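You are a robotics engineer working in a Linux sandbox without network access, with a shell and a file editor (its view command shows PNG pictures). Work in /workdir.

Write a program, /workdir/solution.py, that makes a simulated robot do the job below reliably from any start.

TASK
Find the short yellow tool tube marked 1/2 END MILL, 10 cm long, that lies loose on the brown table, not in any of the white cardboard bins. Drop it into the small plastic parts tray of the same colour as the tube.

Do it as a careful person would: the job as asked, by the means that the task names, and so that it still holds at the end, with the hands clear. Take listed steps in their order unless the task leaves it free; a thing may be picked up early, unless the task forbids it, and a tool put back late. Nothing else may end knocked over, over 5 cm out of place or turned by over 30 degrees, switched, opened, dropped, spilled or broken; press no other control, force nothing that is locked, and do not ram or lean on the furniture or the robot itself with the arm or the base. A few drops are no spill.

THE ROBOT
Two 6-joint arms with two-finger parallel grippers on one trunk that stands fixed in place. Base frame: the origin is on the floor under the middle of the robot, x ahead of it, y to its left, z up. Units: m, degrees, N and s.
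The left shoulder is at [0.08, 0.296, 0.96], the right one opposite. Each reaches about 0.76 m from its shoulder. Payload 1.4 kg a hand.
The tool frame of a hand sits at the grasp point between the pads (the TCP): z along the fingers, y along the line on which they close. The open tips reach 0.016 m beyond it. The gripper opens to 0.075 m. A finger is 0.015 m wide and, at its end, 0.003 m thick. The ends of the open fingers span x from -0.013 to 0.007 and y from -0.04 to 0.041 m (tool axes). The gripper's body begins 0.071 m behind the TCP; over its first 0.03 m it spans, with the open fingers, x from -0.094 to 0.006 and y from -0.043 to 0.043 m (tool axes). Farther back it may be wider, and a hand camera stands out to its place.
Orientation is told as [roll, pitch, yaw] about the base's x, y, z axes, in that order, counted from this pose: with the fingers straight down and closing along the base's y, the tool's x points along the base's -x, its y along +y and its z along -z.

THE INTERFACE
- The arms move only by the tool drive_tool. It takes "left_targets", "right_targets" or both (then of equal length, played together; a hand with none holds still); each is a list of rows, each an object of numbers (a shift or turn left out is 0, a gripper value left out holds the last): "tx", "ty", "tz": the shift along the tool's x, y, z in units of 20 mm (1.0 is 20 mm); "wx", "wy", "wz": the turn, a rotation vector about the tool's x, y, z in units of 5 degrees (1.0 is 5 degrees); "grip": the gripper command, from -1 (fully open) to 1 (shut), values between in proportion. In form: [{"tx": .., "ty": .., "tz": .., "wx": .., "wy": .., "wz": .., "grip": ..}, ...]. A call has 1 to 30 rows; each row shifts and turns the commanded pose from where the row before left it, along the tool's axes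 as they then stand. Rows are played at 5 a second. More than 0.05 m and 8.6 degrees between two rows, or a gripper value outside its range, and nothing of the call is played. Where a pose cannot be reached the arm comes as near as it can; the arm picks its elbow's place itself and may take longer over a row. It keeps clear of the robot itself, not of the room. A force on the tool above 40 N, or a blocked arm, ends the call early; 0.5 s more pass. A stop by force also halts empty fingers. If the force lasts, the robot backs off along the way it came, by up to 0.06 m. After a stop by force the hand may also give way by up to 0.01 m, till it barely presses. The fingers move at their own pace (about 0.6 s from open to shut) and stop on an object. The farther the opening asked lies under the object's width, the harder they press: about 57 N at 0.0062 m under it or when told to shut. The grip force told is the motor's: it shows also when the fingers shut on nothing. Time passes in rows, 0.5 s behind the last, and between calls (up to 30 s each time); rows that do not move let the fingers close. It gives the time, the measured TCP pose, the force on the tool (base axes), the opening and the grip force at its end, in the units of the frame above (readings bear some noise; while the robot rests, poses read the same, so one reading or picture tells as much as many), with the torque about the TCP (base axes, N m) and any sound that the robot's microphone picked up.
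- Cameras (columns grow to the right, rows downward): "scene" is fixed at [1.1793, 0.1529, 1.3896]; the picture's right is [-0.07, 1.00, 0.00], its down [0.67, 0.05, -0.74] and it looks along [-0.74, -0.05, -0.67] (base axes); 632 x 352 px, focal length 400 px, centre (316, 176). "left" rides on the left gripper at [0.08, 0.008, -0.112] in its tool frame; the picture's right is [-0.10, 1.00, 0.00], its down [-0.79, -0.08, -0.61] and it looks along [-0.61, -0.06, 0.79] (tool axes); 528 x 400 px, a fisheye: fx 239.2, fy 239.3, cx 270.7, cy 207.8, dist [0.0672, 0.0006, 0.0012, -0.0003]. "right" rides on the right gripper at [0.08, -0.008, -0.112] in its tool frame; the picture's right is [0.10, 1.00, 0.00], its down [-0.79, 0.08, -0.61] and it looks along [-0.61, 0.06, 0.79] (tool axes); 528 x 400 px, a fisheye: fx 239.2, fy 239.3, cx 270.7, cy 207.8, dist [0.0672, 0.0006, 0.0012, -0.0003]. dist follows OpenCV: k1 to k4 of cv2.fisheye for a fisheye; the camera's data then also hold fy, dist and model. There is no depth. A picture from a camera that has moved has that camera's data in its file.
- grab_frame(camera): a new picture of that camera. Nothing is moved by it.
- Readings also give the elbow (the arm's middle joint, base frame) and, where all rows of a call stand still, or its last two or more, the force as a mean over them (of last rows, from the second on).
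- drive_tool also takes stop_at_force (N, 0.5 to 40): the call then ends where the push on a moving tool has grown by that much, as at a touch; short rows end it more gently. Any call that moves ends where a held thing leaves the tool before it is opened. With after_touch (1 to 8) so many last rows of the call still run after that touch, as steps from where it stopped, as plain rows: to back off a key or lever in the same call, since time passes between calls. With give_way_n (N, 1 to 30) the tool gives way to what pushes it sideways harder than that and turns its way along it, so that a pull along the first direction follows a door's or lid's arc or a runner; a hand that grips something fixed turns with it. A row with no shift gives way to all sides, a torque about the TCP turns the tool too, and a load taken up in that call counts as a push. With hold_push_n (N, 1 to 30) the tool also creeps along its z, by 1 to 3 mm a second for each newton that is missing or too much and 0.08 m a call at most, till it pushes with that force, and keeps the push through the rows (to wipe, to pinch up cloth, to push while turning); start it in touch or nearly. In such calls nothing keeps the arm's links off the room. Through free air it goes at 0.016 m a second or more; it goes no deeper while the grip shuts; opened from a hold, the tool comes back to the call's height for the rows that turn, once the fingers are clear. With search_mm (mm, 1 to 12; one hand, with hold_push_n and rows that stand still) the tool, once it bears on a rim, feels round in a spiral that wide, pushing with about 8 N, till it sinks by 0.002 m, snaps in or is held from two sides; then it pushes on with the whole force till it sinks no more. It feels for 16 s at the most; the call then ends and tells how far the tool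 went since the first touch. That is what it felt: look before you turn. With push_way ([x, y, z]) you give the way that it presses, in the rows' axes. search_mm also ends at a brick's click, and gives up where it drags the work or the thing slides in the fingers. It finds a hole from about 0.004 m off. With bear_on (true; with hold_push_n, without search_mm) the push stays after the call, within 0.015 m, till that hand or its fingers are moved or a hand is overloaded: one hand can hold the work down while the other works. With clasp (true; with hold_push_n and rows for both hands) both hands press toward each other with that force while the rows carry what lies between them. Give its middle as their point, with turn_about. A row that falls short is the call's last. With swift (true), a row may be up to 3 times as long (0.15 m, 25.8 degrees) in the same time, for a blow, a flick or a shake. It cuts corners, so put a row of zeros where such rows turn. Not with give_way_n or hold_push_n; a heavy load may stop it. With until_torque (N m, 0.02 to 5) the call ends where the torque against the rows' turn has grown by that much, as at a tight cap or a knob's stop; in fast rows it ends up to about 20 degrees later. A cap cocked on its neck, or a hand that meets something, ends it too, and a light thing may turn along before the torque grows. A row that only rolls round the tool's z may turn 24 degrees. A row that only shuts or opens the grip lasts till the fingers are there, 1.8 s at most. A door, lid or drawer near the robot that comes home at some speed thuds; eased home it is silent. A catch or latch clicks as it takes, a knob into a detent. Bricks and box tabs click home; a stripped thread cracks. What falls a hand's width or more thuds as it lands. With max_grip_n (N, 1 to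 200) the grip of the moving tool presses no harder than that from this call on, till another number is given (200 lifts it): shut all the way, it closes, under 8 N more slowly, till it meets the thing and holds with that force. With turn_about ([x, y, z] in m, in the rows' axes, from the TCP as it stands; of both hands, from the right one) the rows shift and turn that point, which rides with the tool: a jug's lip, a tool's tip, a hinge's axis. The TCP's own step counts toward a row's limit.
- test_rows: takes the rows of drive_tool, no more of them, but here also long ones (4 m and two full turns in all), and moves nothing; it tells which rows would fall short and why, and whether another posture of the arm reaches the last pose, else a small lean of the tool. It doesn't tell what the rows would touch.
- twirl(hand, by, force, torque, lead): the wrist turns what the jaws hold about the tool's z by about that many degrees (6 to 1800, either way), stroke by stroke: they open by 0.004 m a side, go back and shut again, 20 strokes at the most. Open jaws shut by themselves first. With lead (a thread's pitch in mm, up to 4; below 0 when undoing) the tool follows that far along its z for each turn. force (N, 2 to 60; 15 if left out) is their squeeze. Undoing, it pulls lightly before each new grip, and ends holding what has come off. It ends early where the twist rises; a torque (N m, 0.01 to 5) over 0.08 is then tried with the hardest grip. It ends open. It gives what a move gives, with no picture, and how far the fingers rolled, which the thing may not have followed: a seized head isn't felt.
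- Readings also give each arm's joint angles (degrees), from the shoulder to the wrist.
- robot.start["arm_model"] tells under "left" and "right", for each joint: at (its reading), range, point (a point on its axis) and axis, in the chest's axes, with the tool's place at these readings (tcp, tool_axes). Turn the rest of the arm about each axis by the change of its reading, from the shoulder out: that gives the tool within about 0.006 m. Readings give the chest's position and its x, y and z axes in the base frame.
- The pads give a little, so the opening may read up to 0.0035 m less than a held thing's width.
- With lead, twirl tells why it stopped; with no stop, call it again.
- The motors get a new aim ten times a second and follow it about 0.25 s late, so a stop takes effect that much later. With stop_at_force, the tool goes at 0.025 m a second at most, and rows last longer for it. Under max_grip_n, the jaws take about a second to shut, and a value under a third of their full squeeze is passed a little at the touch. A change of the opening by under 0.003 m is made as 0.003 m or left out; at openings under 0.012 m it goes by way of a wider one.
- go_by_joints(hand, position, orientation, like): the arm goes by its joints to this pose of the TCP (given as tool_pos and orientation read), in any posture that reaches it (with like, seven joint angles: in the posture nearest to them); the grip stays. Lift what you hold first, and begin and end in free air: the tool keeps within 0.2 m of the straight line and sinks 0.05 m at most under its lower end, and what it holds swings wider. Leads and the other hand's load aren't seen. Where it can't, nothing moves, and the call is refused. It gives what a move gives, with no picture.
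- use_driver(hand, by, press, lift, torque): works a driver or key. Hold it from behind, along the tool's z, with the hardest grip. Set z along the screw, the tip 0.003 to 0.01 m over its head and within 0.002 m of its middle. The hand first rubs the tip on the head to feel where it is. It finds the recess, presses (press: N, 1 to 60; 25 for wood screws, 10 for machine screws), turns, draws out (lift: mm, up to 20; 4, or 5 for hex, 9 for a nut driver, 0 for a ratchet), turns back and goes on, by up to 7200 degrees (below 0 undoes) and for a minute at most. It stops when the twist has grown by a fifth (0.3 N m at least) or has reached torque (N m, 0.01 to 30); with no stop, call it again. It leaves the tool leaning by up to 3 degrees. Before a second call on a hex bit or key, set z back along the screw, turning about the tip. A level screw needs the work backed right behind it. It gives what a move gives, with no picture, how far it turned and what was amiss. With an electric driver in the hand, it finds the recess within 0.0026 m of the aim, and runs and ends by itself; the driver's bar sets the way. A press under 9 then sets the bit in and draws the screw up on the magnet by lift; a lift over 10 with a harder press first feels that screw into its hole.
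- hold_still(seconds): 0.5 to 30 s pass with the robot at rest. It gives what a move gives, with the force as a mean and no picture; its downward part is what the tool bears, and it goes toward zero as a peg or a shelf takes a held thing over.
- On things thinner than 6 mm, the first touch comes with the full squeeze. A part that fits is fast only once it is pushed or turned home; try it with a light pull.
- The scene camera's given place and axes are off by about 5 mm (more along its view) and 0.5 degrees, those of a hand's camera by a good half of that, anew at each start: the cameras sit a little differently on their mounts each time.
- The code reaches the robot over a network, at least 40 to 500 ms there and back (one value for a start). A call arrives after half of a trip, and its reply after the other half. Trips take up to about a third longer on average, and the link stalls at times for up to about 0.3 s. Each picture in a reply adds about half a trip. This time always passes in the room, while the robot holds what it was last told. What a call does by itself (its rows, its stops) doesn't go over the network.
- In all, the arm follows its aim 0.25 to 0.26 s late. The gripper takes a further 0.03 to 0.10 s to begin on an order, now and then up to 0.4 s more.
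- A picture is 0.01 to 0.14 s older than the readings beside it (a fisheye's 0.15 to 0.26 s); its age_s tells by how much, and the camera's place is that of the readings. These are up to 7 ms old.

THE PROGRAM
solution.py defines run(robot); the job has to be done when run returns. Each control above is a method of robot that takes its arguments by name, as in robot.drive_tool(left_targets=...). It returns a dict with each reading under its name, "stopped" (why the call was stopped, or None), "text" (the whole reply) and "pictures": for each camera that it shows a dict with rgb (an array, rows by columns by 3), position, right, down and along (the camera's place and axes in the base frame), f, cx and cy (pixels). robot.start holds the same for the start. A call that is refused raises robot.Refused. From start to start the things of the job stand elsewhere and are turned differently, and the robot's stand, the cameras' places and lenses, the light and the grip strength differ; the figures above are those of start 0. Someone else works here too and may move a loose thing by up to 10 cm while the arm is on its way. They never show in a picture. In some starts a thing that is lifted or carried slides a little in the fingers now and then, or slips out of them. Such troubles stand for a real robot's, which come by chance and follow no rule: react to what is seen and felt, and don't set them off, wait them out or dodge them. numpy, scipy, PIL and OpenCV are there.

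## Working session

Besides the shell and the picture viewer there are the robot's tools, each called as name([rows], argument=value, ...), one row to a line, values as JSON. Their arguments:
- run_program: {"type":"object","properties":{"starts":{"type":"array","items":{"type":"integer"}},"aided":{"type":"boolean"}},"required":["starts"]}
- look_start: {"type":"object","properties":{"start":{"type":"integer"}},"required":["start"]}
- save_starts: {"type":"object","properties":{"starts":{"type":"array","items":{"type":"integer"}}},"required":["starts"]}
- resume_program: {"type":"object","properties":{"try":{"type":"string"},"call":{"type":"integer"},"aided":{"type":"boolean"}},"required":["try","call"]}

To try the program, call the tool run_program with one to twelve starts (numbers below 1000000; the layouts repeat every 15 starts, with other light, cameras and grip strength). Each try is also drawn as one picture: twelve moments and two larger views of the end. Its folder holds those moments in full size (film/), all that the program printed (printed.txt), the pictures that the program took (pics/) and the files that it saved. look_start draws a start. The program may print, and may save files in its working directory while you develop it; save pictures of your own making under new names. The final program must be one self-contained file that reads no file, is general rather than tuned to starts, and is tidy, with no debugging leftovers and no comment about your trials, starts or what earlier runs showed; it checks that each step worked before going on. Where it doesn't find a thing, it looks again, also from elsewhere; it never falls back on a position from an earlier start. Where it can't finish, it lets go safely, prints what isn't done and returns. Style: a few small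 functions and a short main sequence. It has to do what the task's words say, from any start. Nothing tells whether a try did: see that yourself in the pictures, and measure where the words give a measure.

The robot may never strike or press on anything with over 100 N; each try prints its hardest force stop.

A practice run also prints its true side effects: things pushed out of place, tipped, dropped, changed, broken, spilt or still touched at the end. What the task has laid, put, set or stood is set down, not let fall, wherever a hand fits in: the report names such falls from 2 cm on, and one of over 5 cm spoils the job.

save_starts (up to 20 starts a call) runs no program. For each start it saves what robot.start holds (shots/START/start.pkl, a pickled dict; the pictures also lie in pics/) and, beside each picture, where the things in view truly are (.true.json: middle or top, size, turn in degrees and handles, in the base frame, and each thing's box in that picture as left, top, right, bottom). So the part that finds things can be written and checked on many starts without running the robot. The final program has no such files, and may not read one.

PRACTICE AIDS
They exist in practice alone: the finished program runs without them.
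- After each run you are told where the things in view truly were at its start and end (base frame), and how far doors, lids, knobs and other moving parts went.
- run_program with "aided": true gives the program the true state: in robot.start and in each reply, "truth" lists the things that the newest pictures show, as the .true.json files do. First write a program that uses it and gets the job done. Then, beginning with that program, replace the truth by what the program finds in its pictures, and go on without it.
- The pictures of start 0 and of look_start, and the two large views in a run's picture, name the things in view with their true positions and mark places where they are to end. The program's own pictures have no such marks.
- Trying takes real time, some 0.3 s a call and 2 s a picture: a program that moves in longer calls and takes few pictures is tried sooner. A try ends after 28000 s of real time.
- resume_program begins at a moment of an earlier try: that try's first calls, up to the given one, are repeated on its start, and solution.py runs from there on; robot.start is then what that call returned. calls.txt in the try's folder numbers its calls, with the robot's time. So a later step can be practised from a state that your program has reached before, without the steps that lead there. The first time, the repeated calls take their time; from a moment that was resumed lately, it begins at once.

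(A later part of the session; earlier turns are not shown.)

```bash
cd /workdir && sed -n 1,400p solution.py
```

```text
"""Put the short yellow tool tube that lies on the table into the yellow parts tray, with the left arm.

Tube and trays are found by fitting boxes of their size to coloured patches in the pictures. The hand comes
down in steps and looks at each, so that it follows a thing that is moved. After every release, and after
any setback, a survey of the table tells whether the job is done or has to be taken up again.
"""
from collections import namedtuple
from contextlib import contextmanager

import cv2
import numpy as np
from scipy.ndimage import binary_fill_holes
from scipy.spatial.transform import Rotation

# The things (m). The table's height is nominal: each picture of the hand camera corrects it.
TABLE_Z = 0.74
TUBE = np.array([0.100, 0.019, 0.019])
TRAY, TRAY_WALL = np.array([0.140, 0.100, 0.030]), 0.003
SLACK = np.array([0.001, 0.003, 0.003])  # by how much steps and chamfers make an outline smaller than its box
BIN_HEIGHT = 0.093
AISLE = 0.47  # free width between the bins and the cabinet

# The left arm and its hand (m).
ARM_BASE = np.array([0.06, 0.30, 0.96])
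SHOULDER, UPPER_ARM, FOREARM, FOREARM_BEND, WRIST = 0.02, 0.264, 0.2522, np.radians(13.76), 0.074
WRIST_TO_TCP = np.array([0.044, 0.0, 0.1663])
PINCH = np.array([-0.003, 0.0, 0.008])  # where the tube's axis lies between the pads
FULL_OPENING, RELEASE_OPENING, GRIP_FORCE = 0.075, 0.036, 30

# Poses to look from (x, y, z, heading, forward tilt), and heights over a grasp or release to look from.
VIEWPOINTS = [(0.34, 0.14, 1.0, -0.42, 0.68), (0.44, 0.02, 0.96, -0.45, 0.5), (0.52, 0.14, 0.95, -0.4, 0.6)]
HIGH, HOVER, NEAR = 0.12, 0.06, 0.028
RIGHT_HAND_PARK = np.array([0.21, -0.18, 1.0])
ATTEMPTS = 10

# How far the searches range (m, radians): over grasps, over releases and over the error of the hand's readings.
GRASP_SPAN = np.array([0.036, 0.87, 0.6, 0.7, 0.008])
DROP_SPAN = np.array([0.02, 0.025, 0.035, 0.8, 0.7, 1.2])
ERROR_SPAN = np.array([0.12, 0.12, 0.024])

UP = np.array([0.0, 0.0, 1.0])
DOWN = np.diag([-1.0, 1.0, -1.0])
Pose = namedtuple("Pose", "p R")


class Scene:
    """What the pictures have shown so far, and the error (two tilts, height) of the hand's readings."""

    def __init__(self):
        self.bins = self.tube = self.tray = self.blue_tray = self.held = self.content = None
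        self.error = np.zeros(3)

    @property
    def trays(self):
        return [tray for tray in (self.tray, self.blue_tray) if tray]


class Setback(Exception):
    """A step didn't work; the job goes on from a new look at the table."""


@contextmanager
def setbacks_reported():
    try:
        yield
    except Setback as setback:
        print(f"Setback: {setback}.")


# Geometry. All of it works on whole batches of poses as well.

def turn(axes, *angles):
    """Rotation matrix for turns (radians) about the named, co-moving axes."""
    total = np.eye(3)
    for axis, angle in zip(axes, angles):
        i, j = {"x": (1, 2), "y": (2, 0), "z": (0, 1)}[axis]
        step = np.tile(np.eye(3), np.shape(angle) + (1, 1))
        step[..., i, i] = step[..., j, j] = np.cos(angle)
        step[..., j, i], step[..., i, j] = np.sin(angle), -np.sin(angle)
        total = total @ step
    return total


def apply(R, v):
    return (R @ np.asarray(v)[..., None])[..., 0]


def compose(a, b):
    return Pose(a.p + apply(a.R, b.p), a.R @ b.R)


def invert(a):
    back = np.swapaxes(a.R, -1, -2)
    return Pose(-apply(back, a.p), back)


def place(pose, points):
    return pose.p[..., None, :] + points @ np.swapaxes(pose.R, -1, -2)


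def raised(pose, height):
    return Pose(pose.p + height * UP, pose.R)


def displaced(pose, error):
    """The pose tilted about x and y, and raised, by the three parts of an error."""
    return Pose(pose.p + error * UP, Rotation.from_rotvec(error * (1 - UP)).as_matrix() @ pose.R)


def corners(size):
    return np.array([[x, y, z] for x in (-.5, .5) for y in (-.5, .5) for z in (-.5, .5)]) * size


def box_distance(gaps):
    """Signed distance to a box from the gaps along its axes."""
    return np.linalg.norm(np.maximum(gaps, 0), axis=-1) + np.minimum(gaps.max(-1), 0)


def beyond_wall(points, tray):
    """How far points lie outside the middle of a tray's wall, seen from above."""
    return box_distance(abs((points - tray.p) @ tray.R[:, :2]) - (TRAY[:2] - TRAY_WALL) / 2)


def lying(v, size):
    """Pose of a box that lies on the table at v = (x, y, yaw)."""
    return Pose(v * (1 - UP) + (TABLE_Z + size[2] / 2) * UP, turn("z", v[..., 2]))


def resting(v, trays):
    """Pose of the tube at rest at v = (x, y, yaw): on the table, on a tray's floor or across its rim."""
    flat, along = lying(v, TUBE), np.linspace(-0.045, 0.045, 16)
    beyond = np.min([beyond_wall(place(flat, along[:, None] * [1, 0, 0]), tray) for tray in trays], 0)
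    under = np.where(abs(beyond) < 0.0035, TRAY[2], np.where(beyond < 0, TRAY_WALL, 0))
    back, front = np.mgrid[:8, 8:16].reshape(2, -1)
    slopes = (under[..., front] - under[..., back]) / (along[front] - along[back])
    heights = under[..., back] - slopes * along[back]
    slope = np.take_along_axis(slopes, heights.argmax(-1)[..., None], -1)[..., 0]
    return Pose(flat.p + heights.max(-1)[..., None] * UP, turn("zy", v[..., 2], -np.arctan(slope)))


def search(cost, centre, span):
    """The least cost within centre +- span and the values that give it, by repeated random sampling."""
    rng, low, high = np.random.default_rng(0), centre - span, centre + span
    v = np.vstack([centre, rng.uniform(low, high, (1000, len(span)))])
    for _ in range(20):
        costs = cost(v)
        best = v[np.argsort(costs)[:30]]
        fresh = rng.multivariate_normal(best[:10].mean(0), 1.8 * np.cov(best.T), 200)
        v = np.vstack([best[0], fresh.clip(low, high)])
    return costs.min(), best[0]


def cheapest(results):
    return min(results, key=lambda result: result[0])


# The arm's reach.

def arm_state(tool):
    """Heading, wrist pivot (out and up from the shoulder) and the three wrist angles that give a tool pose."""
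    w = tool.p - apply(tool.R, WRIST_TO_TCP) - ARM_BASE
    heading = np.arctan2(w[..., 1], w[..., 0])
    m = turn("z", -heading) @ tool.R @ DOWN
    pitch = np.arctan2(m[..., 0, 2], m[..., 2, 2])
    side = -np.arcsin(np.clip(m[..., 1, 2], -1, 1))
    roll = np.arctan2(m[..., 1, 0], m[..., 1, 1])
    out = np.hypot(w[..., 0], w[..., 1]) - SHOULDER + WRIST * np.sin(pitch)
    return np.stack([heading, out, w[..., 2] + WRIST * np.cos(pitch), pitch, side, roll], -1)


def arm_pose(state):
    heading, out, up, pitch, side, roll = np.moveaxis(state, -1, 0)
    R = turn("zyxz", heading, pitch, side, roll) @ DOWN
    out = out + SHOULDER - WRIST * np.sin(pitch)
    w = np.stack([out * np.cos(heading), out * np.sin(heading), up - WRIST * np.cos(pitch)], -1)
    return Pose(ARM_BASE + w + apply(R, WRIST_TO_TCP), R)


def reach_margins(tool):
    """What a pose leaves of the arm's length (m) and of the wrist joints' travel (degrees)."""
    _, out, up, pitch, side, roll = np.moveaxis(arm_state(tool), -1, 0)
    span = np.hypot(out, up)
    sag = np.arccos(np.clip((span ** 2 + FOREARM ** 2 - UPPER_ARM ** 2) / (2 * span * FOREARM), -1, 1))
    bend = np.pi / 2 + pitch + np.arctan2(up, out) - sag - FOREARM_BEND
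    travel = np.minimum(88 - np.degrees(np.maximum(abs(bend), abs(side))), 118 - np.degrees(abs(roll)))
    return UPPER_ARM + FOREARM - span, travel


def line(a, b, step):
    """Poses along the straight way from a to b, with the wrist turning evenly, kept within the arm's length."""
    start, end = arm_state(a), arm_state(b)
    count = max(np.linalg.norm(b.p - a.p) / step, np.degrees(abs(end - start)[[0, 3, 4, 5]].sum()) / 7, 1)
    t = np.linspace(0, 1, int(np.ceil(count)) + 1)[1:, None]
    state = arm_state(Pose(a.p + t * (b.p - a.p), arm_pose(start + t * (end - start)).R))
    state[:, 1:3] *= np.minimum(1, (UPPER_ARM + FOREARM - 0.0015) / np.hypot(state[:, 1:2], state[:, 2:3]))
    return arm_pose(state)


# Choosing how to grasp and where to let go.

def hand_balls(opening):
    """Balls (x, y, z, radius) in the tool frame that cover fingers, gripper body, camera and wrist."""
    w = opening / 2
    half = [(-0.003, w + 0.0015, 0.013, 0.003), (-0.004, w + 0.004, -0.006, 0.006),
            (-0.002, w + 0.008, -0.028, 0.008), (-0.028, w + 0.008, -0.035, 0.008)]
    half += [(x, w + 0.021, -0.066, 0.009) for x in (-0.002, -0.03, -0.058, -0.086)]
    half += [(x, 0.033, -0.085, 0.012) for x in (-0.004, -0.044, -0.084)]
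    balls = [(x, side * y, z, r) for x, y, z, r in half for side in (1, -1)]
    balls += [(0.084, 0.008, -0.117, 0.017), (0.05, 0.005, -0.12, 0.008), (0.015, 0.002, -0.122, 0.008)]
    return np.array(balls + [(-0.044, 0, z, 0.033) for z in (-0.12, -0.16, -0.2, -0.24)])


def distance(points, scene):
    """How far points are from the bins, the cabinet and the trays' walls."""
    y, z = points[..., 1], points[..., 2] - TABLE_Z
    gap = np.minimum(box_distance(np.stack([scene.bins - y, z - BIN_HEIGHT], -1)), y - scene.bins + AISLE)
    for tray in scene.trays:
        aside = abs(beyond_wall(points, tray)) - TRAY_WALL / 2
        gap = np.minimum(gap, box_distance(np.stack([aside, z - TRAY[2]], -1)))
    return gap


def clearance(tool, opening, scene):
    """The hand's least gap to its surroundings; the fingers may come down to the table."""
    balls = hand_balls(opening)
    points = place(tool, balls[:, :3])
    above = points[..., 2] - TABLE_Z + np.where(balls[:, 2] > -0.03, 0.02, 0)
    return (np.minimum(distance(points, scene), above) - balls[:, 3]).min(-1)


def shortfall(value, wanted, unit):
    return (np.maximum(wanted - value, 0) / unit) ** 2


def pose_cost(tool, opening, scene):
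    """Grows as a pose comes near the end of the arm's reach or near the surroundings."""
    length, travel = reach_margins(displaced(tool, scene.error))
    gap = clearance(tool, opening, scene)
    return (shortfall(length, 0.02, 0.015) + shortfall(length, 0.005, 0.001) + shortfall(travel, 8, 3)
            + shortfall(gap, 0.025, 0.012) + shortfall(gap, 0.012, 0.003))


def backed_off(tool, height):
    """The pose that high over the tool's and, past the last stretch, a little back along the fingers."""
    back = UP - 0.5 * tool.R[..., 2]
    return Pose(tool.p + NEAR * UP + (height - NEAR) * back / back[..., 2:], tool.R)


def grasp_opening(v):
    """The fingers open wider for a grasp that is skew to the tube."""
    return 0.044 + 0.035 * abs(np.sin(np.median(v[..., 3])))


def straddles_wall(tool, opening, scene):
    """Whether one finger is inside a tray and the other outside, so that they would pinch its wall."""
    tips = place(tool, PINCH + np.outer([-0.5, 0.5], [0, opening, 0]))
    return np.any([beyond_wall(tips, tray).prod(-1) < 0 for tray in scene.trays], 0)


def grasp_option(v, scene):
    """Cost, tool pose and the tube's pose in the hand for a grasp v = (offset, pitch, lean, yaw, aside)."""
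    offset, pitch, lean, yaw, aside = np.moveaxis(v, -1, 0)
    skew = np.arctan(np.tan(yaw))
    pinch = np.stack([offset, 0 * offset, 0.009 * abs(np.sin(lean))], -1)
    slanted, square = turn("zxy", skew, lean, pitch) @ DOWN, turn("y", pitch) @ DOWN
    tube = Pose(scene.tube.p, scene.tube.R @ turn("z", yaw - skew))
    tool = compose(tube, Pose(pinch - apply(slanted, PINCH + aside[..., None] * [0, 1, 0]), slanted))
    opening = grasp_opening(v)
    cost = ((offset / 0.022) ** 2 + ((pitch + 0.15) / 0.5) ** 2 + (lean / 0.2) ** 2 + (skew / 0.14) ** 2
            + (aside / 0.003) ** 2 + 100 * straddles_wall(tool, opening, scene)
            + pose_cost(tool, opening, scene) + 0.3 * pose_cost(backed_off(tool, HOVER), opening, scene))
    return cost, tool, invert(Pose(pinch - apply(square, PINCH), square))


def drop_option(v, scene, held=None):
    """Cost and tool pose for letting go with the tube at v = (x, y, height, yaw, pitch, roll) in the tray."""
    x, y, height, yaw, pitch, roll = np.moveaxis(v, -1, 0)
    fall = abs(height + DROP_SPAN[2]) + 0.006
    z = fall + TRAY_WALL + (TUBE[2] + TUBE[0] * abs(np.sin(pitch)) - TRAY[2]) / 2
    inside = Pose(np.stack([x, y, z], -1), turn("zyx", yaw, pitch, roll))
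    tool = compose(compose(scene.tray, inside), invert(held or scene.held))
    footprint = place(Pose(inside.p, turn("z", yaw)), corners(TUBE))[..., :2]
    spare = (TRAY[:2] / 2 - TRAY_WALL - abs(footprint)).min((-1, -2))
    cost = ((fall / 0.022) ** 2 + (pitch / 0.35) ** 2 + (roll / 0.5) ** 2 + (y / 0.015) ** 2
            + (np.sin(yaw) / 0.55) ** 2 + shortfall(spare, 0.017, 0.005) + pose_cost(tool, RELEASE_OPENING, scene))
    return cost, tool


def either_way(span):
    """Centres of search for both ways round: the yaw is the fourth value."""
    return [np.eye(len(span))[3] * yaw for yaw in (0, np.pi)]


def plan_grasp(scene):
    """The grasp that suits both the tube's place and a release in the tray."""
    def cost(v):
        grasp, _, held = grasp_option(v[:, :5], scene)
        return grasp + drop_option(v[:, 5:], scene, held)[0]
    return cheapest(search(cost, np.r_[a, b], np.r_[GRASP_SPAN, DROP_SPAN])
                    for a in either_way(GRASP_SPAN) for b in either_way(DROP_SPAN))[1][:5]


def plan_drop(scene):
    return cheapest(search(lambda v: drop_option(v, scene)[0], centre, DROP_SPAN)
                    for centre in either_way(DROP_SPAN))[1]


def adjust(option, plan, span, scene):
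    """The plan, changed no more than the newest picture calls for."""
    return search(lambda v: option(v, scene)[0] + 200 * (((v - plan) / span) ** 2).sum(-1), plan, span / 3)[1]


def at_least(tool, height):
    """The pose, raised if its fingertips are less than this high over the table."""
    return raised(tool, max(TABLE_Z + 0.017 + height - tool.p[2], 0))


def carry_height(start, end, scene):
    """The lowest height at which the hand and the tube in it get clear from one pose to the other."""
    for height in np.arange(HOVER, HIGH, 0.02):
        way = line(at_least(start, height), backed_off(end, height), 0.01)
        tube = place(compose(way, scene.held), corners(TUBE))
        if min(clearance(way, TUBE[1], scene).min(), distance(tube, scene).min()) > 0.02:
            return height
    return HIGH


def view_into_tray(scene):
    """A pose from which the hand camera looks steeply into the tray."""
    def pose(v):
        R = turn("zy", v[..., 0], -v[..., 1]) @ DOWN
        return Pose(scene.tray.p - apply(R, [0.08, 0, -0.112] + v[..., 2:] * [-0.25, 0, 0.97]), R)

    def cost(v):
        return (v[:, 1] / 0.3) ** 2 + ((v[:, 2] - 0.24) / 0.05) ** 2 + pose_cost(pose(v), FULL_OPENING, scene)
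    return pose(search(cost, np.array([-0.5, 0.4, 0.32]), np.array([1.0, 0.4, 0.08]))[1])


# Seeing.

def grow(image, by):
    return cv2.dilate(image.astype(np.float32), np.ones((2 * by + 1,) * 2, np.uint8)).astype(image.dtype)


def pixel_rays(picture):
    """The direction in which each pixel looks, in the base frame."""
    v, u = np.indices(picture["rgb"].shape[:2])
    x, y = (u - picture["cx"]) / picture["f"], (v - picture["cy"]) / picture.get("fy", picture["f"])
    radius = np.hypot(x, y) + 1e-9
    angle = np.arctan(radius)
    if picture.get("model") == "fisheye":
        for _ in range(6):
            angle = radius / np.polyval(np.r_[picture["dist"][::-1], 1], angle ** 2)
    local = np.stack([x / radius * np.sin(angle), y / radius * np.sin(angle), np.cos(angle)], -1)
    return local @ np.array([picture["right"], picture["down"], picture["along"]])


class View:
    """One picture: colour masks, and a ray for each pixel in the frame of what carries the camera."""

    def __init__(self, picture, carrier, error):
        self.carrier, self.error = carrier, error
        self.focal, self.height = picture["f"], picture["position"][2] - TABLE_Z
        self.origin, self.rays = (picture["position"] - carrier.p) @ carrier.R, pixel_rays(picture) @ carrier.R
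        red, self.green, blue = cv2.split(cv2.GaussianBlur(picture["rgb"].astype(np.float32), (0, 0), 0.6))
        gold = 1.6 * self.green - blue - 0.6 * red
        self.hue = cv2.GaussianBlur(gold / (red + 10), (0, 0), 0.8)
        self.yellow = (gold > 0.12 * red + 7) & (gold > 0.4 * grow(gold, 1))
        self.blue = blue - red > 0.3 * blue + 10
        self.free = self.rays @ (picture["along"] @ carrier.R) > np.cos(np.radians(55))

    def hide_fingers(self, opening):
        """Leave out the pixels in which the hand camera sees its own fingers."""
        face = self.origin + self.rays * (0.003 - self.origin[0]) / np.minimum(self.rays[..., :1], -1e-3)
        y, z = abs(face[..., 1]) - opening / 2, face[..., 2]
        self.free &= (z > 0.021) | (z > -0.055) & ((y < -0.006) | (y > 0.015 - 0.42 * z))

    def local(self, box, change=0.0):
        """A pose on the table as the carrier sees it, with the carrier's error changed by so much."""
        return compose(invert(displaced(self.carrier, -self.error - change)), box)

    def drift(self, point, change):
        """By how much a point seen on a level plane shifts when the carrier's error is changed."""
        true = displaced(self.carrier, -self.error - change)
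        origin = true.p + apply(true.R, self.origin)
        ray = apply(true.R, self.local(Pose(point, np.eye(3))).p - self.origin)
        return origin + ray * (point[2] - origin[..., 2:]) / np.minimum(ray[..., 2:], -0.01) - point

    def on_plane(self, height):
        """Where the rays meet the plane at this height over the table, and the area that each pixel has there."""
        true = displaced(self.carrier, -self.error)
        origin, rays = true.p + true.R @ self.origin, self.rays @ true.R.T
        slope = np.maximum(-rays[..., 2], 1e-3)
        depth = (origin[2] - TABLE_Z - height) / slope
        return origin + depth[..., None] * rays, (depth / self.focal) ** 2 / slope

    def miss(self, rays, box, size):
        """By how many pixels rays pass outside a box's outline (negative: inside)."""
        origin = apply(np.swapaxes(box.R, -1, -2), self.origin - box.p)[..., None, :]
        way, gaps = rays @ box.R, []
```

```bash
cd /workdir && sed -n 400,800p solution.py
```

```text
        way, gaps = rays @ box.R, []
        for i, j in (0, 1), (1, 2), (2, 0):
            a, b = way[..., i], way[..., j]
            gap = abs(origin[..., i] * b - origin[..., j] * a) - (size[i] * abs(b) + size[j] * abs(a)) / 2
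            gaps.append(gap / np.sqrt(a * a + b * b + 1e-9))
        return np.max(gaps, 0) * self.focal / np.maximum(-np.einsum("...i,...i", origin, way), 0.01)

    def covered(self, box, size, margin=0.0):
        return self.miss(self.rays, box, size) < margin

    def sample(self, mask, count):
        return np.random.default_rng(0).permutation(self.rays[mask])[:count]

    def background(self, blob, labelled):
        """What can't be part of the blob's thing: other colours, save a white label."""
        around = grow(blob, 7) & ~grow(blob, 3)
        table_green, table_hue = (np.percentile(image[around], 25) for image in (self.green, self.hue))
        bright = self.green > (table_green + np.percentile(self.green[blob], 75)) / 2
        shaded = (self.hue > table_hue + 0.06) & (self.green > 1.3 * table_green) & ~self.yellow
        label = labelled & (bright | grow(~grow(~shaded, 2), 2))
        return self.free & grow(~grow(binary_fill_holes(blob) | label | self.yellow, 1), 1)

    def fit(self, blob, background, size, model, starts, stiffness=0.2):
        """Values for which the box at model(values) holds the blob and no background; None if there are none."""
        near = background & grow(blob, int(1.5 * np.sqrt(blob.sum())))
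        inner = self.sample(blob & grow(~binary_fill_holes(blob), 1), 120)
        outer = np.vstack([self.sample(near & grow(~background & self.free, 1), 180),
                           self.sample(near & grow(~background, 12), 120)])

        def cost(v, centre, span):
            box = model(v)
            wrong = np.concatenate([self.miss(inner, box, size), -self.miss(outer, box, size - SLACK)], -1)
            misfit = np.log1p(np.clip(wrong + 0.3, 0, 6) ** 2).sum(-1) / 120
            return misfit + stiffness * (((v - centre) / span) ** 2).sum(-1)

        v = cheapest(search(lambda v: cost(v, *start), *start) for start in starts)[1]
        holds_blob = self.covered(model(v), size, 1.5)[blob].mean() > (0.85 if size is TUBE else 0.7)
        core = self.covered(model(v), size - SLACK) & self.free
        return v if holds_blob and core.any() and background[core].mean() < 0.12 else None


def find_bins(view, before):
    """The y at which the brown table ends and the row of bins begins; as before where the picture doesn't tell."""
    foot, top = view.on_plane(0)[0], view.on_plane(BIN_HEIGHT)[0]
    x, y = np.moveaxis(np.where(foot[..., 1:2] > top[..., 1:2], foot, top), -1, 0)[:2]
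    strip = view.free & ~view.yellow & ~view.blue & (x > 0.5) & (x < 0.7)
    ys = np.arange(0.05, 0.45, 0.002) if before is None else before + np.arange(-0.05, 0.05, 0.002)
    rows = {at: view.hue[strip & (abs(y - at) < 0.002)] for at in ys}
    ys = [at for at in ys if len(rows[at]) >= 5]
    if len(ys) < 50 or view.height < 0.19:
        return before
    hue = np.clip([np.median(rows[at]) for at in ys], -0.15, 0.05)
    edge = np.cumsum(hue - hue.mean()).argmin() + 1
    return ys[edge] if 8 < edge < len(ys) - 8 and hue[edge:].mean() - hue[:edge].mean() > 0.06 else before


def blobs(view, mask, bins, least):
    """The mask's patches on the open table with at least this area (m2), as (middle, pixels), largest first."""
    points, area = view.on_plane(0.015)
    top = view.on_plane(BIN_HEIGHT)[0]
    mask = mask & view.free & (abs(points[..., 0] - 0.65) < 0.35) & (abs(points[..., 1]) < 0.35)
    if bins:
        mask &= np.maximum(points[..., 1], top[..., 1]) < bins + 0.015
    count, labels = cv2.connectedComponents(grow(mask, 2).astype(np.uint8))
    patches = sorted((mask & (labels == label) for label in range(1, count)), key=lambda blob: -area[blob].sum())
    return [(np.average(points[blob], 0, area[blob]), blob) for blob in patches[:3] if area[blob].sum() > least]


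def locate(view, patches, size, pose_at, before, error_span):
    """Pose of the box that explains one of the patches, tried first where it was before; corrects the view's error."""
    def pose(v):
        return pose_at(v[..., :3] + view.drift(middle, v[..., 3:]) * (1 - UP))
    for middle, blob in patches:
        background = view.background(blob, labelled=size is TUBE)
        tries = [[(np.r_[middle[:2], yaw, 0, 0, 0], np.r_[0.06, 0.06, 0.9, error_span]) for yaw in (-1, 0, 1)]]
        if before:
            yaw = np.arctan2(before.R[1, 0], before.R[0, 0])
            tries.insert(0, [(np.r_[before.p[:2], yaw, 0, 0, 0], np.r_[0.045, 0.045, 0.2, error_span])])
        for starts in tries:
            v = view.fit(blob, background, size, lambda v: view.local(pose(v), v[..., 3:]), starts)
            if v is not None:
                found, view.error = pose(v), view.error + v[3:]
                return found
    return None


def find_tray(view, mask, bins, before, error_span):
    return locate(view, blobs(view, mask, bins, 0.006), TRAY, lambda v: lying(v, TRAY), before, error_span)


def find_tube(view, scene, error_span):
    """The yellow thing of the tube's size that lies on the open table or sticks out of the tray."""
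    view.free &= ~view.covered(view.local(scene.tray), TRAY + 0.004, 2)
    patches = blobs(view, view.yellow, scene.bins, 0.0003)
    return locate(view, patches, TUBE, lambda v: resting(v, scene.trays), scene.tube, error_span)


def find_held(view, scene):
    """The tube's pose between the fingers, where it can have slid and swivelled; None with the tray behind it."""
    def model(v):
        swivel = turn("y", v[..., 3])
        return compose(Pose(PINCH + v[..., :3] - apply(swivel, PINCH), swivel), scene.held)
    blob = view.yellow & view.free & view.covered(scene.held, TUBE + [0.07, 0.01, 0.04])
    if blob.sum() < 200 or (blob & view.covered(view.local(scene.tray), TRAY + 0.04)).any():
        return None
    starts = [(np.zeros(4), np.array([0.035, 0.006, 0.025, 0.7]))]
    v = view.fit(blob, view.background(blob, labelled=True), TUBE, model, starts, stiffness=1.0)
    return None if v is None else model(v)


def floor_is_covered(view, tray):
    """Whether something shows against the smooth floor of the tray."""
    size = np.r_[TRAY[:2] - 0.024, 0.001]
    floor, mouth = (view.covered(view.local(raised(tray, side * TRAY[2] / 2)), size) for side in (-1, 1))
    light = np.log(cv2.GaussianBlur(view.green, (0, 0), 1.0) + 10)
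    slope = np.hypot(*np.gradient(light))[floor & mouth & view.free]
    return len(slope) > 500 and np.percentile(slope, 97) > 0.07


def take_view(hand, scene, camera):
    picture = hand.robot.grab_frame(camera=camera)["pictures"][camera]
    if camera == "scene":
        return View(picture, Pose(picture["position"], np.eye(3)), np.zeros(3))
    view = View(picture, hand.read, scene.error)
    view.hide_fingers(hand.width)
    return view


def look(hand, scene, camera="left", error_span=ERROR_SPAN):
    """Bring the scene up to date from a new picture; gives the things that it showed, by name."""
    view, found = take_view(hand, scene, camera), {}
    span = error_span if camera == "left" else error_span / 5
    yellow = view.yellow
    if scene.held:
        found["held"] = find_held(view, scene)
        view.free &= ~view.covered(found["held"] or scene.held, TUBE + [0.03, 0.008, 0.016])
    elif scene.tube:
        yellow = yellow & ~view.covered(view.local(scene.tube), TUBE + 0.01)
    found["tray"] = find_tray(view, yellow, scene.bins, scene.tray, span)
    scene.tray = found["tray"] or scene.tray
    scene.bins = find_bins(view, scene.bins)
    found["blue_tray"] = find_tray(view, view.blue, scene.bins, scene.blue_tray, span / 50)
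    if (scene.tray if camera == "left" else found["tray"]) and scene.bins and not scene.held:
        found["content"] = found["tray"] and floor_is_covered(view, scene.tray)
        found["tube"] = find_tube(view, scene, [0.006, 0.006, 0.006 if found["tray"] else 0.014])
    if camera == "left":
        scene.error = view.error
    found = {name: thing for name, thing in found.items() if thing}
    vars(scene).update(found)
    return found


# Moving.

def read_pose(reading, side):
    R = Rotation.from_euler("xyz", reading[side + "_orientation"], degrees=True).as_matrix()
    return Pose(np.array(reading[side + "_tool_pos"]), R @ DOWN)


def rows_along(start, way):
    """The rows for drive_tool that lead from the start through a batch of poses."""
    poses = [start] + [Pose(p, R) for p, R in zip(*way)]
    steps = [compose(invert(a), b) for a, b in zip(poses, poses[1:])]
    values = [np.r_[step.p / 0.02, Rotation.from_matrix(step.R).as_rotvec(degrees=True) / 5] for step in steps]
    return [dict(zip(("tx", "ty", "tz", "wx", "wy", "wz"), row.tolist())) for row in values]


class Hand:
    """The left hand. Targets are true poses; `aim` is the commanded pose, which the soft joints trail."""

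    def __init__(self, robot, scene):
        self.robot, self.scene = robot, scene
        self.aim = self.read = read_pose(robot.start, "left")
        self.width = robot.start["left_grip_width"]

    @property
    def pose(self):
        return displaced(self.read, -self.scene.error)

    @property
    def holds_tube(self):
        return self.scene.held is not None and abs(self.width - TUBE[1]) < 0.006

    def play(self, rows, **options):
        try:
            reading = self.robot.drive_tool(left_targets=rows, **options)
        except self.robot.Refused as refusal:
            self.aim = self.read
            raise Setback(f"a move was refused: {refusal}") from refusal
        self.read, self.width = read_pose(reading, "left"), reading["left_grip_width"]
        if reading["stopped"] or "out of reach" in reading["text"]:
            self.aim = self.read
        if reading["stopped"]:
            raise Setback(reading["stopped"])

    def drive(self, aim, step):
        """Take the commanded pose to the aim, in rows of this length and as many calls as that needs."""
        while aim is not None:
            way = line(self.aim, aim, step)
            rows = rows_along(self.aim, way)[:29]
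            self.aim = Pose(way.p[len(rows) - 1], way.R[len(rows) - 1])
            self.play(rows + [{}])
            aim = aim if len(rows) < len(way.p) else None

    def move(self, target, step=0.02):
        self.drive(displaced(target, self.scene.error), step)

    def settle(self, target, tries=3):
        """Shift the aim by what the tool lacks, till it is there; gives how far off it still is."""
        target = displaced(target, self.scene.error)
        for _ in range(tries):
            self.drive(Pose(self.aim.p + target.p - self.read.p, target.R @ self.read.R.T @ self.aim.R), 0.008)
            if np.linalg.norm(target.p - self.read.p) < 0.004:
                break
        return np.linalg.norm(target.p - self.read.p)

    def rise(self, height):
        if at_least(self.pose, height).p[2] > self.pose.p[2] + 0.005:
            self.move(at_least(self.pose, height + 0.008), 0.012)

    def open(self, width):
        self.scene.held = None
        self.play([{"grip": max(1 - 2 * width / FULL_OPENING, -1)}, {}])

    def close(self):
        self.play([{"grip": 1.0}, {}, {}], max_grip_n=GRIP_FORCE)


def park_right_hand(robot):
    """Draw the idle hand back, out of the left arm's way."""
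    start = read_pose(robot.start, "right")
    way = Pose(np.linspace(start.p, RIGHT_HAND_PARK, 11)[1:], [start.R] * 10)
    stopped = robot.drive_tool(right_targets=rows_along(start, way))["stopped"]
    if stopped:
        print(f"The right hand stays where it is: {stopped}.")


# The job.

def viewpoint(x, y, z, heading, tilt):
    return Pose(np.array([x, y, z]), turn("zy", heading, -tilt) @ DOWN)


def shows_from(spot, name, hand, scene):
    """Go to a viewpoint; whether the hand camera or else the scene camera shows the named thing."""
    hand.rise(HIGH)
    hand.move(viewpoint(*spot), 0.03)
    return any({"tray", name} <= set(look(hand, scene, camera)) for camera in ("left", "scene"))


def survey(hand, scene):
    """Look round till the tube shows; gives where it is: "table", "tray" or None."""
    for spot in 2 * VIEWPOINTS:
        with setbacks_reported():
            if shows_from(spot, "tube", hand, scene):
                return "table"
            if scene.tray and scene.bins:
                hand.move(view_into_tray(scene))
                found = look(hand, scene)
                hand.rise(HIGH)
                if "tube" in found or "content" in found:
                    return "table" if "tube" in found else "tray"
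    return None


def has_moved(before, after):
    return np.linalg.norm(place(after, corners(TUBE)) - place(before, corners(TUBE)), axis=1).max() > 0.03


def find_again(name, hand, scene):
    """Look for the named thing from the viewpoints; whether it has been moved."""
    before = getattr(scene, name)
    if not any(shows_from(spot, name, hand, scene) for spot in VIEWPOINTS):
        raise Setback(f"the {name} is out of sight")
    return has_moved(before, getattr(scene, name))


def go_over(target, opening, hand, scene):
    """Bring the hand over a target at a safe height; gives the heights that remain to be looked from."""
    height = carry_height(hand.pose, target, scene) if scene.held else HIGH
    hand.rise(height)
    if opening:
        hand.open(opening)
    hand.move(backed_off(target, height))
    return [lower for lower in (HOVER, NEAR) if lower < height]


def close_in(name, make_plan, option, span, hand, scene):
    """Come down over the named thing in steps, looking at each; start over if it is gone or has been moved."""
    only_hidden = False
    for _ in range(4):
        plan = make_plan(scene)
        heights = go_over(option(plan, scene)[1], None if scene.held else grasp_opening(plan), hand, scene)
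        for step, lower in enumerate(heights + [None]):
            before = getattr(scene, name)
            if name not in look(hand, scene, error_span=ERROR_SPAN / (1 + step)) and not (step and only_hidden):
                only_hidden = not find_again(name, hand, scene)
                break
            if has_moved(before, getattr(scene, name)):
                break
            plan = adjust(option, plan, span, scene)
            if lower is None:
                return option(plan, scene)[1:]
            hand.settle(backed_off(option(plan, scene)[1], lower), tries=2)
    raise Setback(f"the {name} isn't seen steadily from close by")


def pick(hand, scene):
    """Grasp the tube, lift it and see how it sits in the fingers."""
    grasp, held = close_in("tube", plan_grasp, grasp_option, GRASP_SPAN, hand, scene)
    hand.settle(raised(grasp, NEAR))
    if hand.settle(raised(grasp, -0.002), tries=2) > 0.015:
        raise Setback("the fingers didn't get down to the tube")
    hand.close()
    scene.held = held
    if not hand.holds_tube:
        raise Setback("the fingers missed the tube")
    hand.rise(HOVER)
    if hand.width > TUBE[1] + 0.0015:
        raise Setback("the fingers hold more than the tube")
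    look(hand, scene, error_span=ERROR_SPAN / 3)


def deliver(hand, scene):
    """Carry the tube to the tray and let it go just over the floor."""
    release = close_in("tray", plan_drop, drop_option, DROP_SPAN, hand, scene)[0]
    hand.settle(raised(release, NEAR))
    if hand.settle(release, tries=2) > 0.02:
        raise Setback("the tube didn't get down into the tray")
    hand.open(RELEASE_OPENING)


def withdraw(hand, scene):
    """Set the tube back where it lay if it is still held, and lift the empty hand clear."""
    with setbacks_reported():
        if hand.holds_tube:
            tubes = [Pose(scene.tube.p, scene.tube.R @ turn("z", yaw)) for yaw in (0, np.pi)]
            spot = min((compose(tube, invert(scene.held)) for tube in tubes),
                       key=lambda tool: pose_cost(tool, RELEASE_OPENING, scene))
            go_over(spot, None, hand, scene)
            hand.settle(raised(spot, 0.004), tries=1)
    with setbacks_reported():
        hand.open(max(hand.width, RELEASE_OPENING))
        hand.rise(HIGH)


def run(robot):
    scene = Scene()
    hand = Hand(robot, scene)
    park_right_hand(robot)
    where = survey(hand, scene)
    for _ in range(ATTEMPTS):
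        if where != "table":
            break
        with setbacks_reported():
            pick(hand, scene)
            deliver(hand, scene)
        withdraw(hand, scene)
        where = survey(hand, scene)
    print({"tray": "Done: the tube lies in the yellow tray.",
           "table": "Not done: the tube still lies outside the yellow tray.",
           None: "Not done: the tube or the yellow tray is nowhere to be seen."}[where])
```

View /workdir/runs/016_start109/film.png

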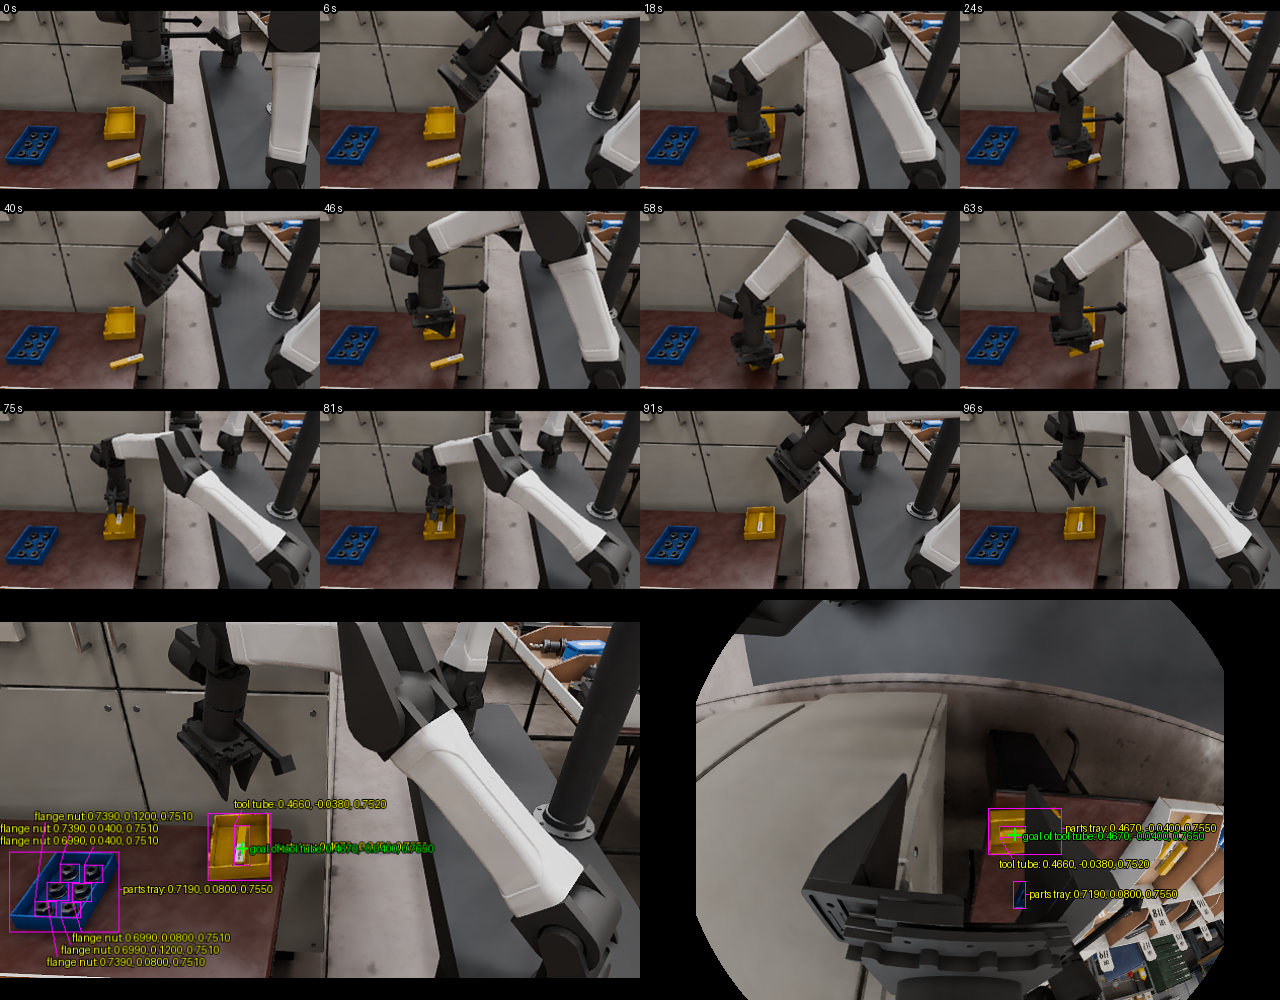

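```bash
cd /workdir && ls runs/016_start109 runs/016_start109/pics runs/016_start109/film; for i in 100 101 102 103 104 105 106 107 108 109; do echo "== $i"; cat runs/016_start$i/printed.txt; done
```

```text
runs/016_start109:
calls.txt
film
film.png
pics
printed.txt
solution.py

runs/016_start109/film:
00_0s.png
01_6s.png
02_18s.png
03_24s.png
04_40s.png
05_46s.png
06_58s.png
07_63s.png
08_75s.png
09_81s.png
10_91s.png
11_96s.png

runs/016_start109/pics:
000_left.json
000_left.png
000_right.json
000_right.png
000_scene.json
000_scene.png
004_left.json
004_left.png
008_left.json
008_left.png
012_left.json
012_left.png
015_left.json
015_left.png
026_left.json
026_left.png
030_left.json
030_left.png
034_left.json
034_left.png
036_left.json
036_left.png
042_left.json
042_left.png
046_left.json
046_left.png
049_left.json
049_left.png
061_left.json
061_left.png
062_scene.json
062_scene.png
064_left.json
064_left.png
== 100
Done: the tube lies in the yellow tray.
== 101
Done: the tube lies in the yellow tray.
== 102
Done: the tube lies in the yellow tray.
== 103
Done: the tube lies in the yellow tray.
== 104
Done: the tube lies in the yellow tray.
== 105
Done: the tube lies in the yellow tray.
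== 106
Done: the tube lies in the yellow tray.
== 107
Done: the tube lies in the yellow tray.
== 108
Done: the tube lies in the yellow tray.
== 109
Setback: stopped in row 6 (left hand): the held thing left the tool; the commanded pose is now the measured one.
Done: the tube lies in the yellow tray.
```

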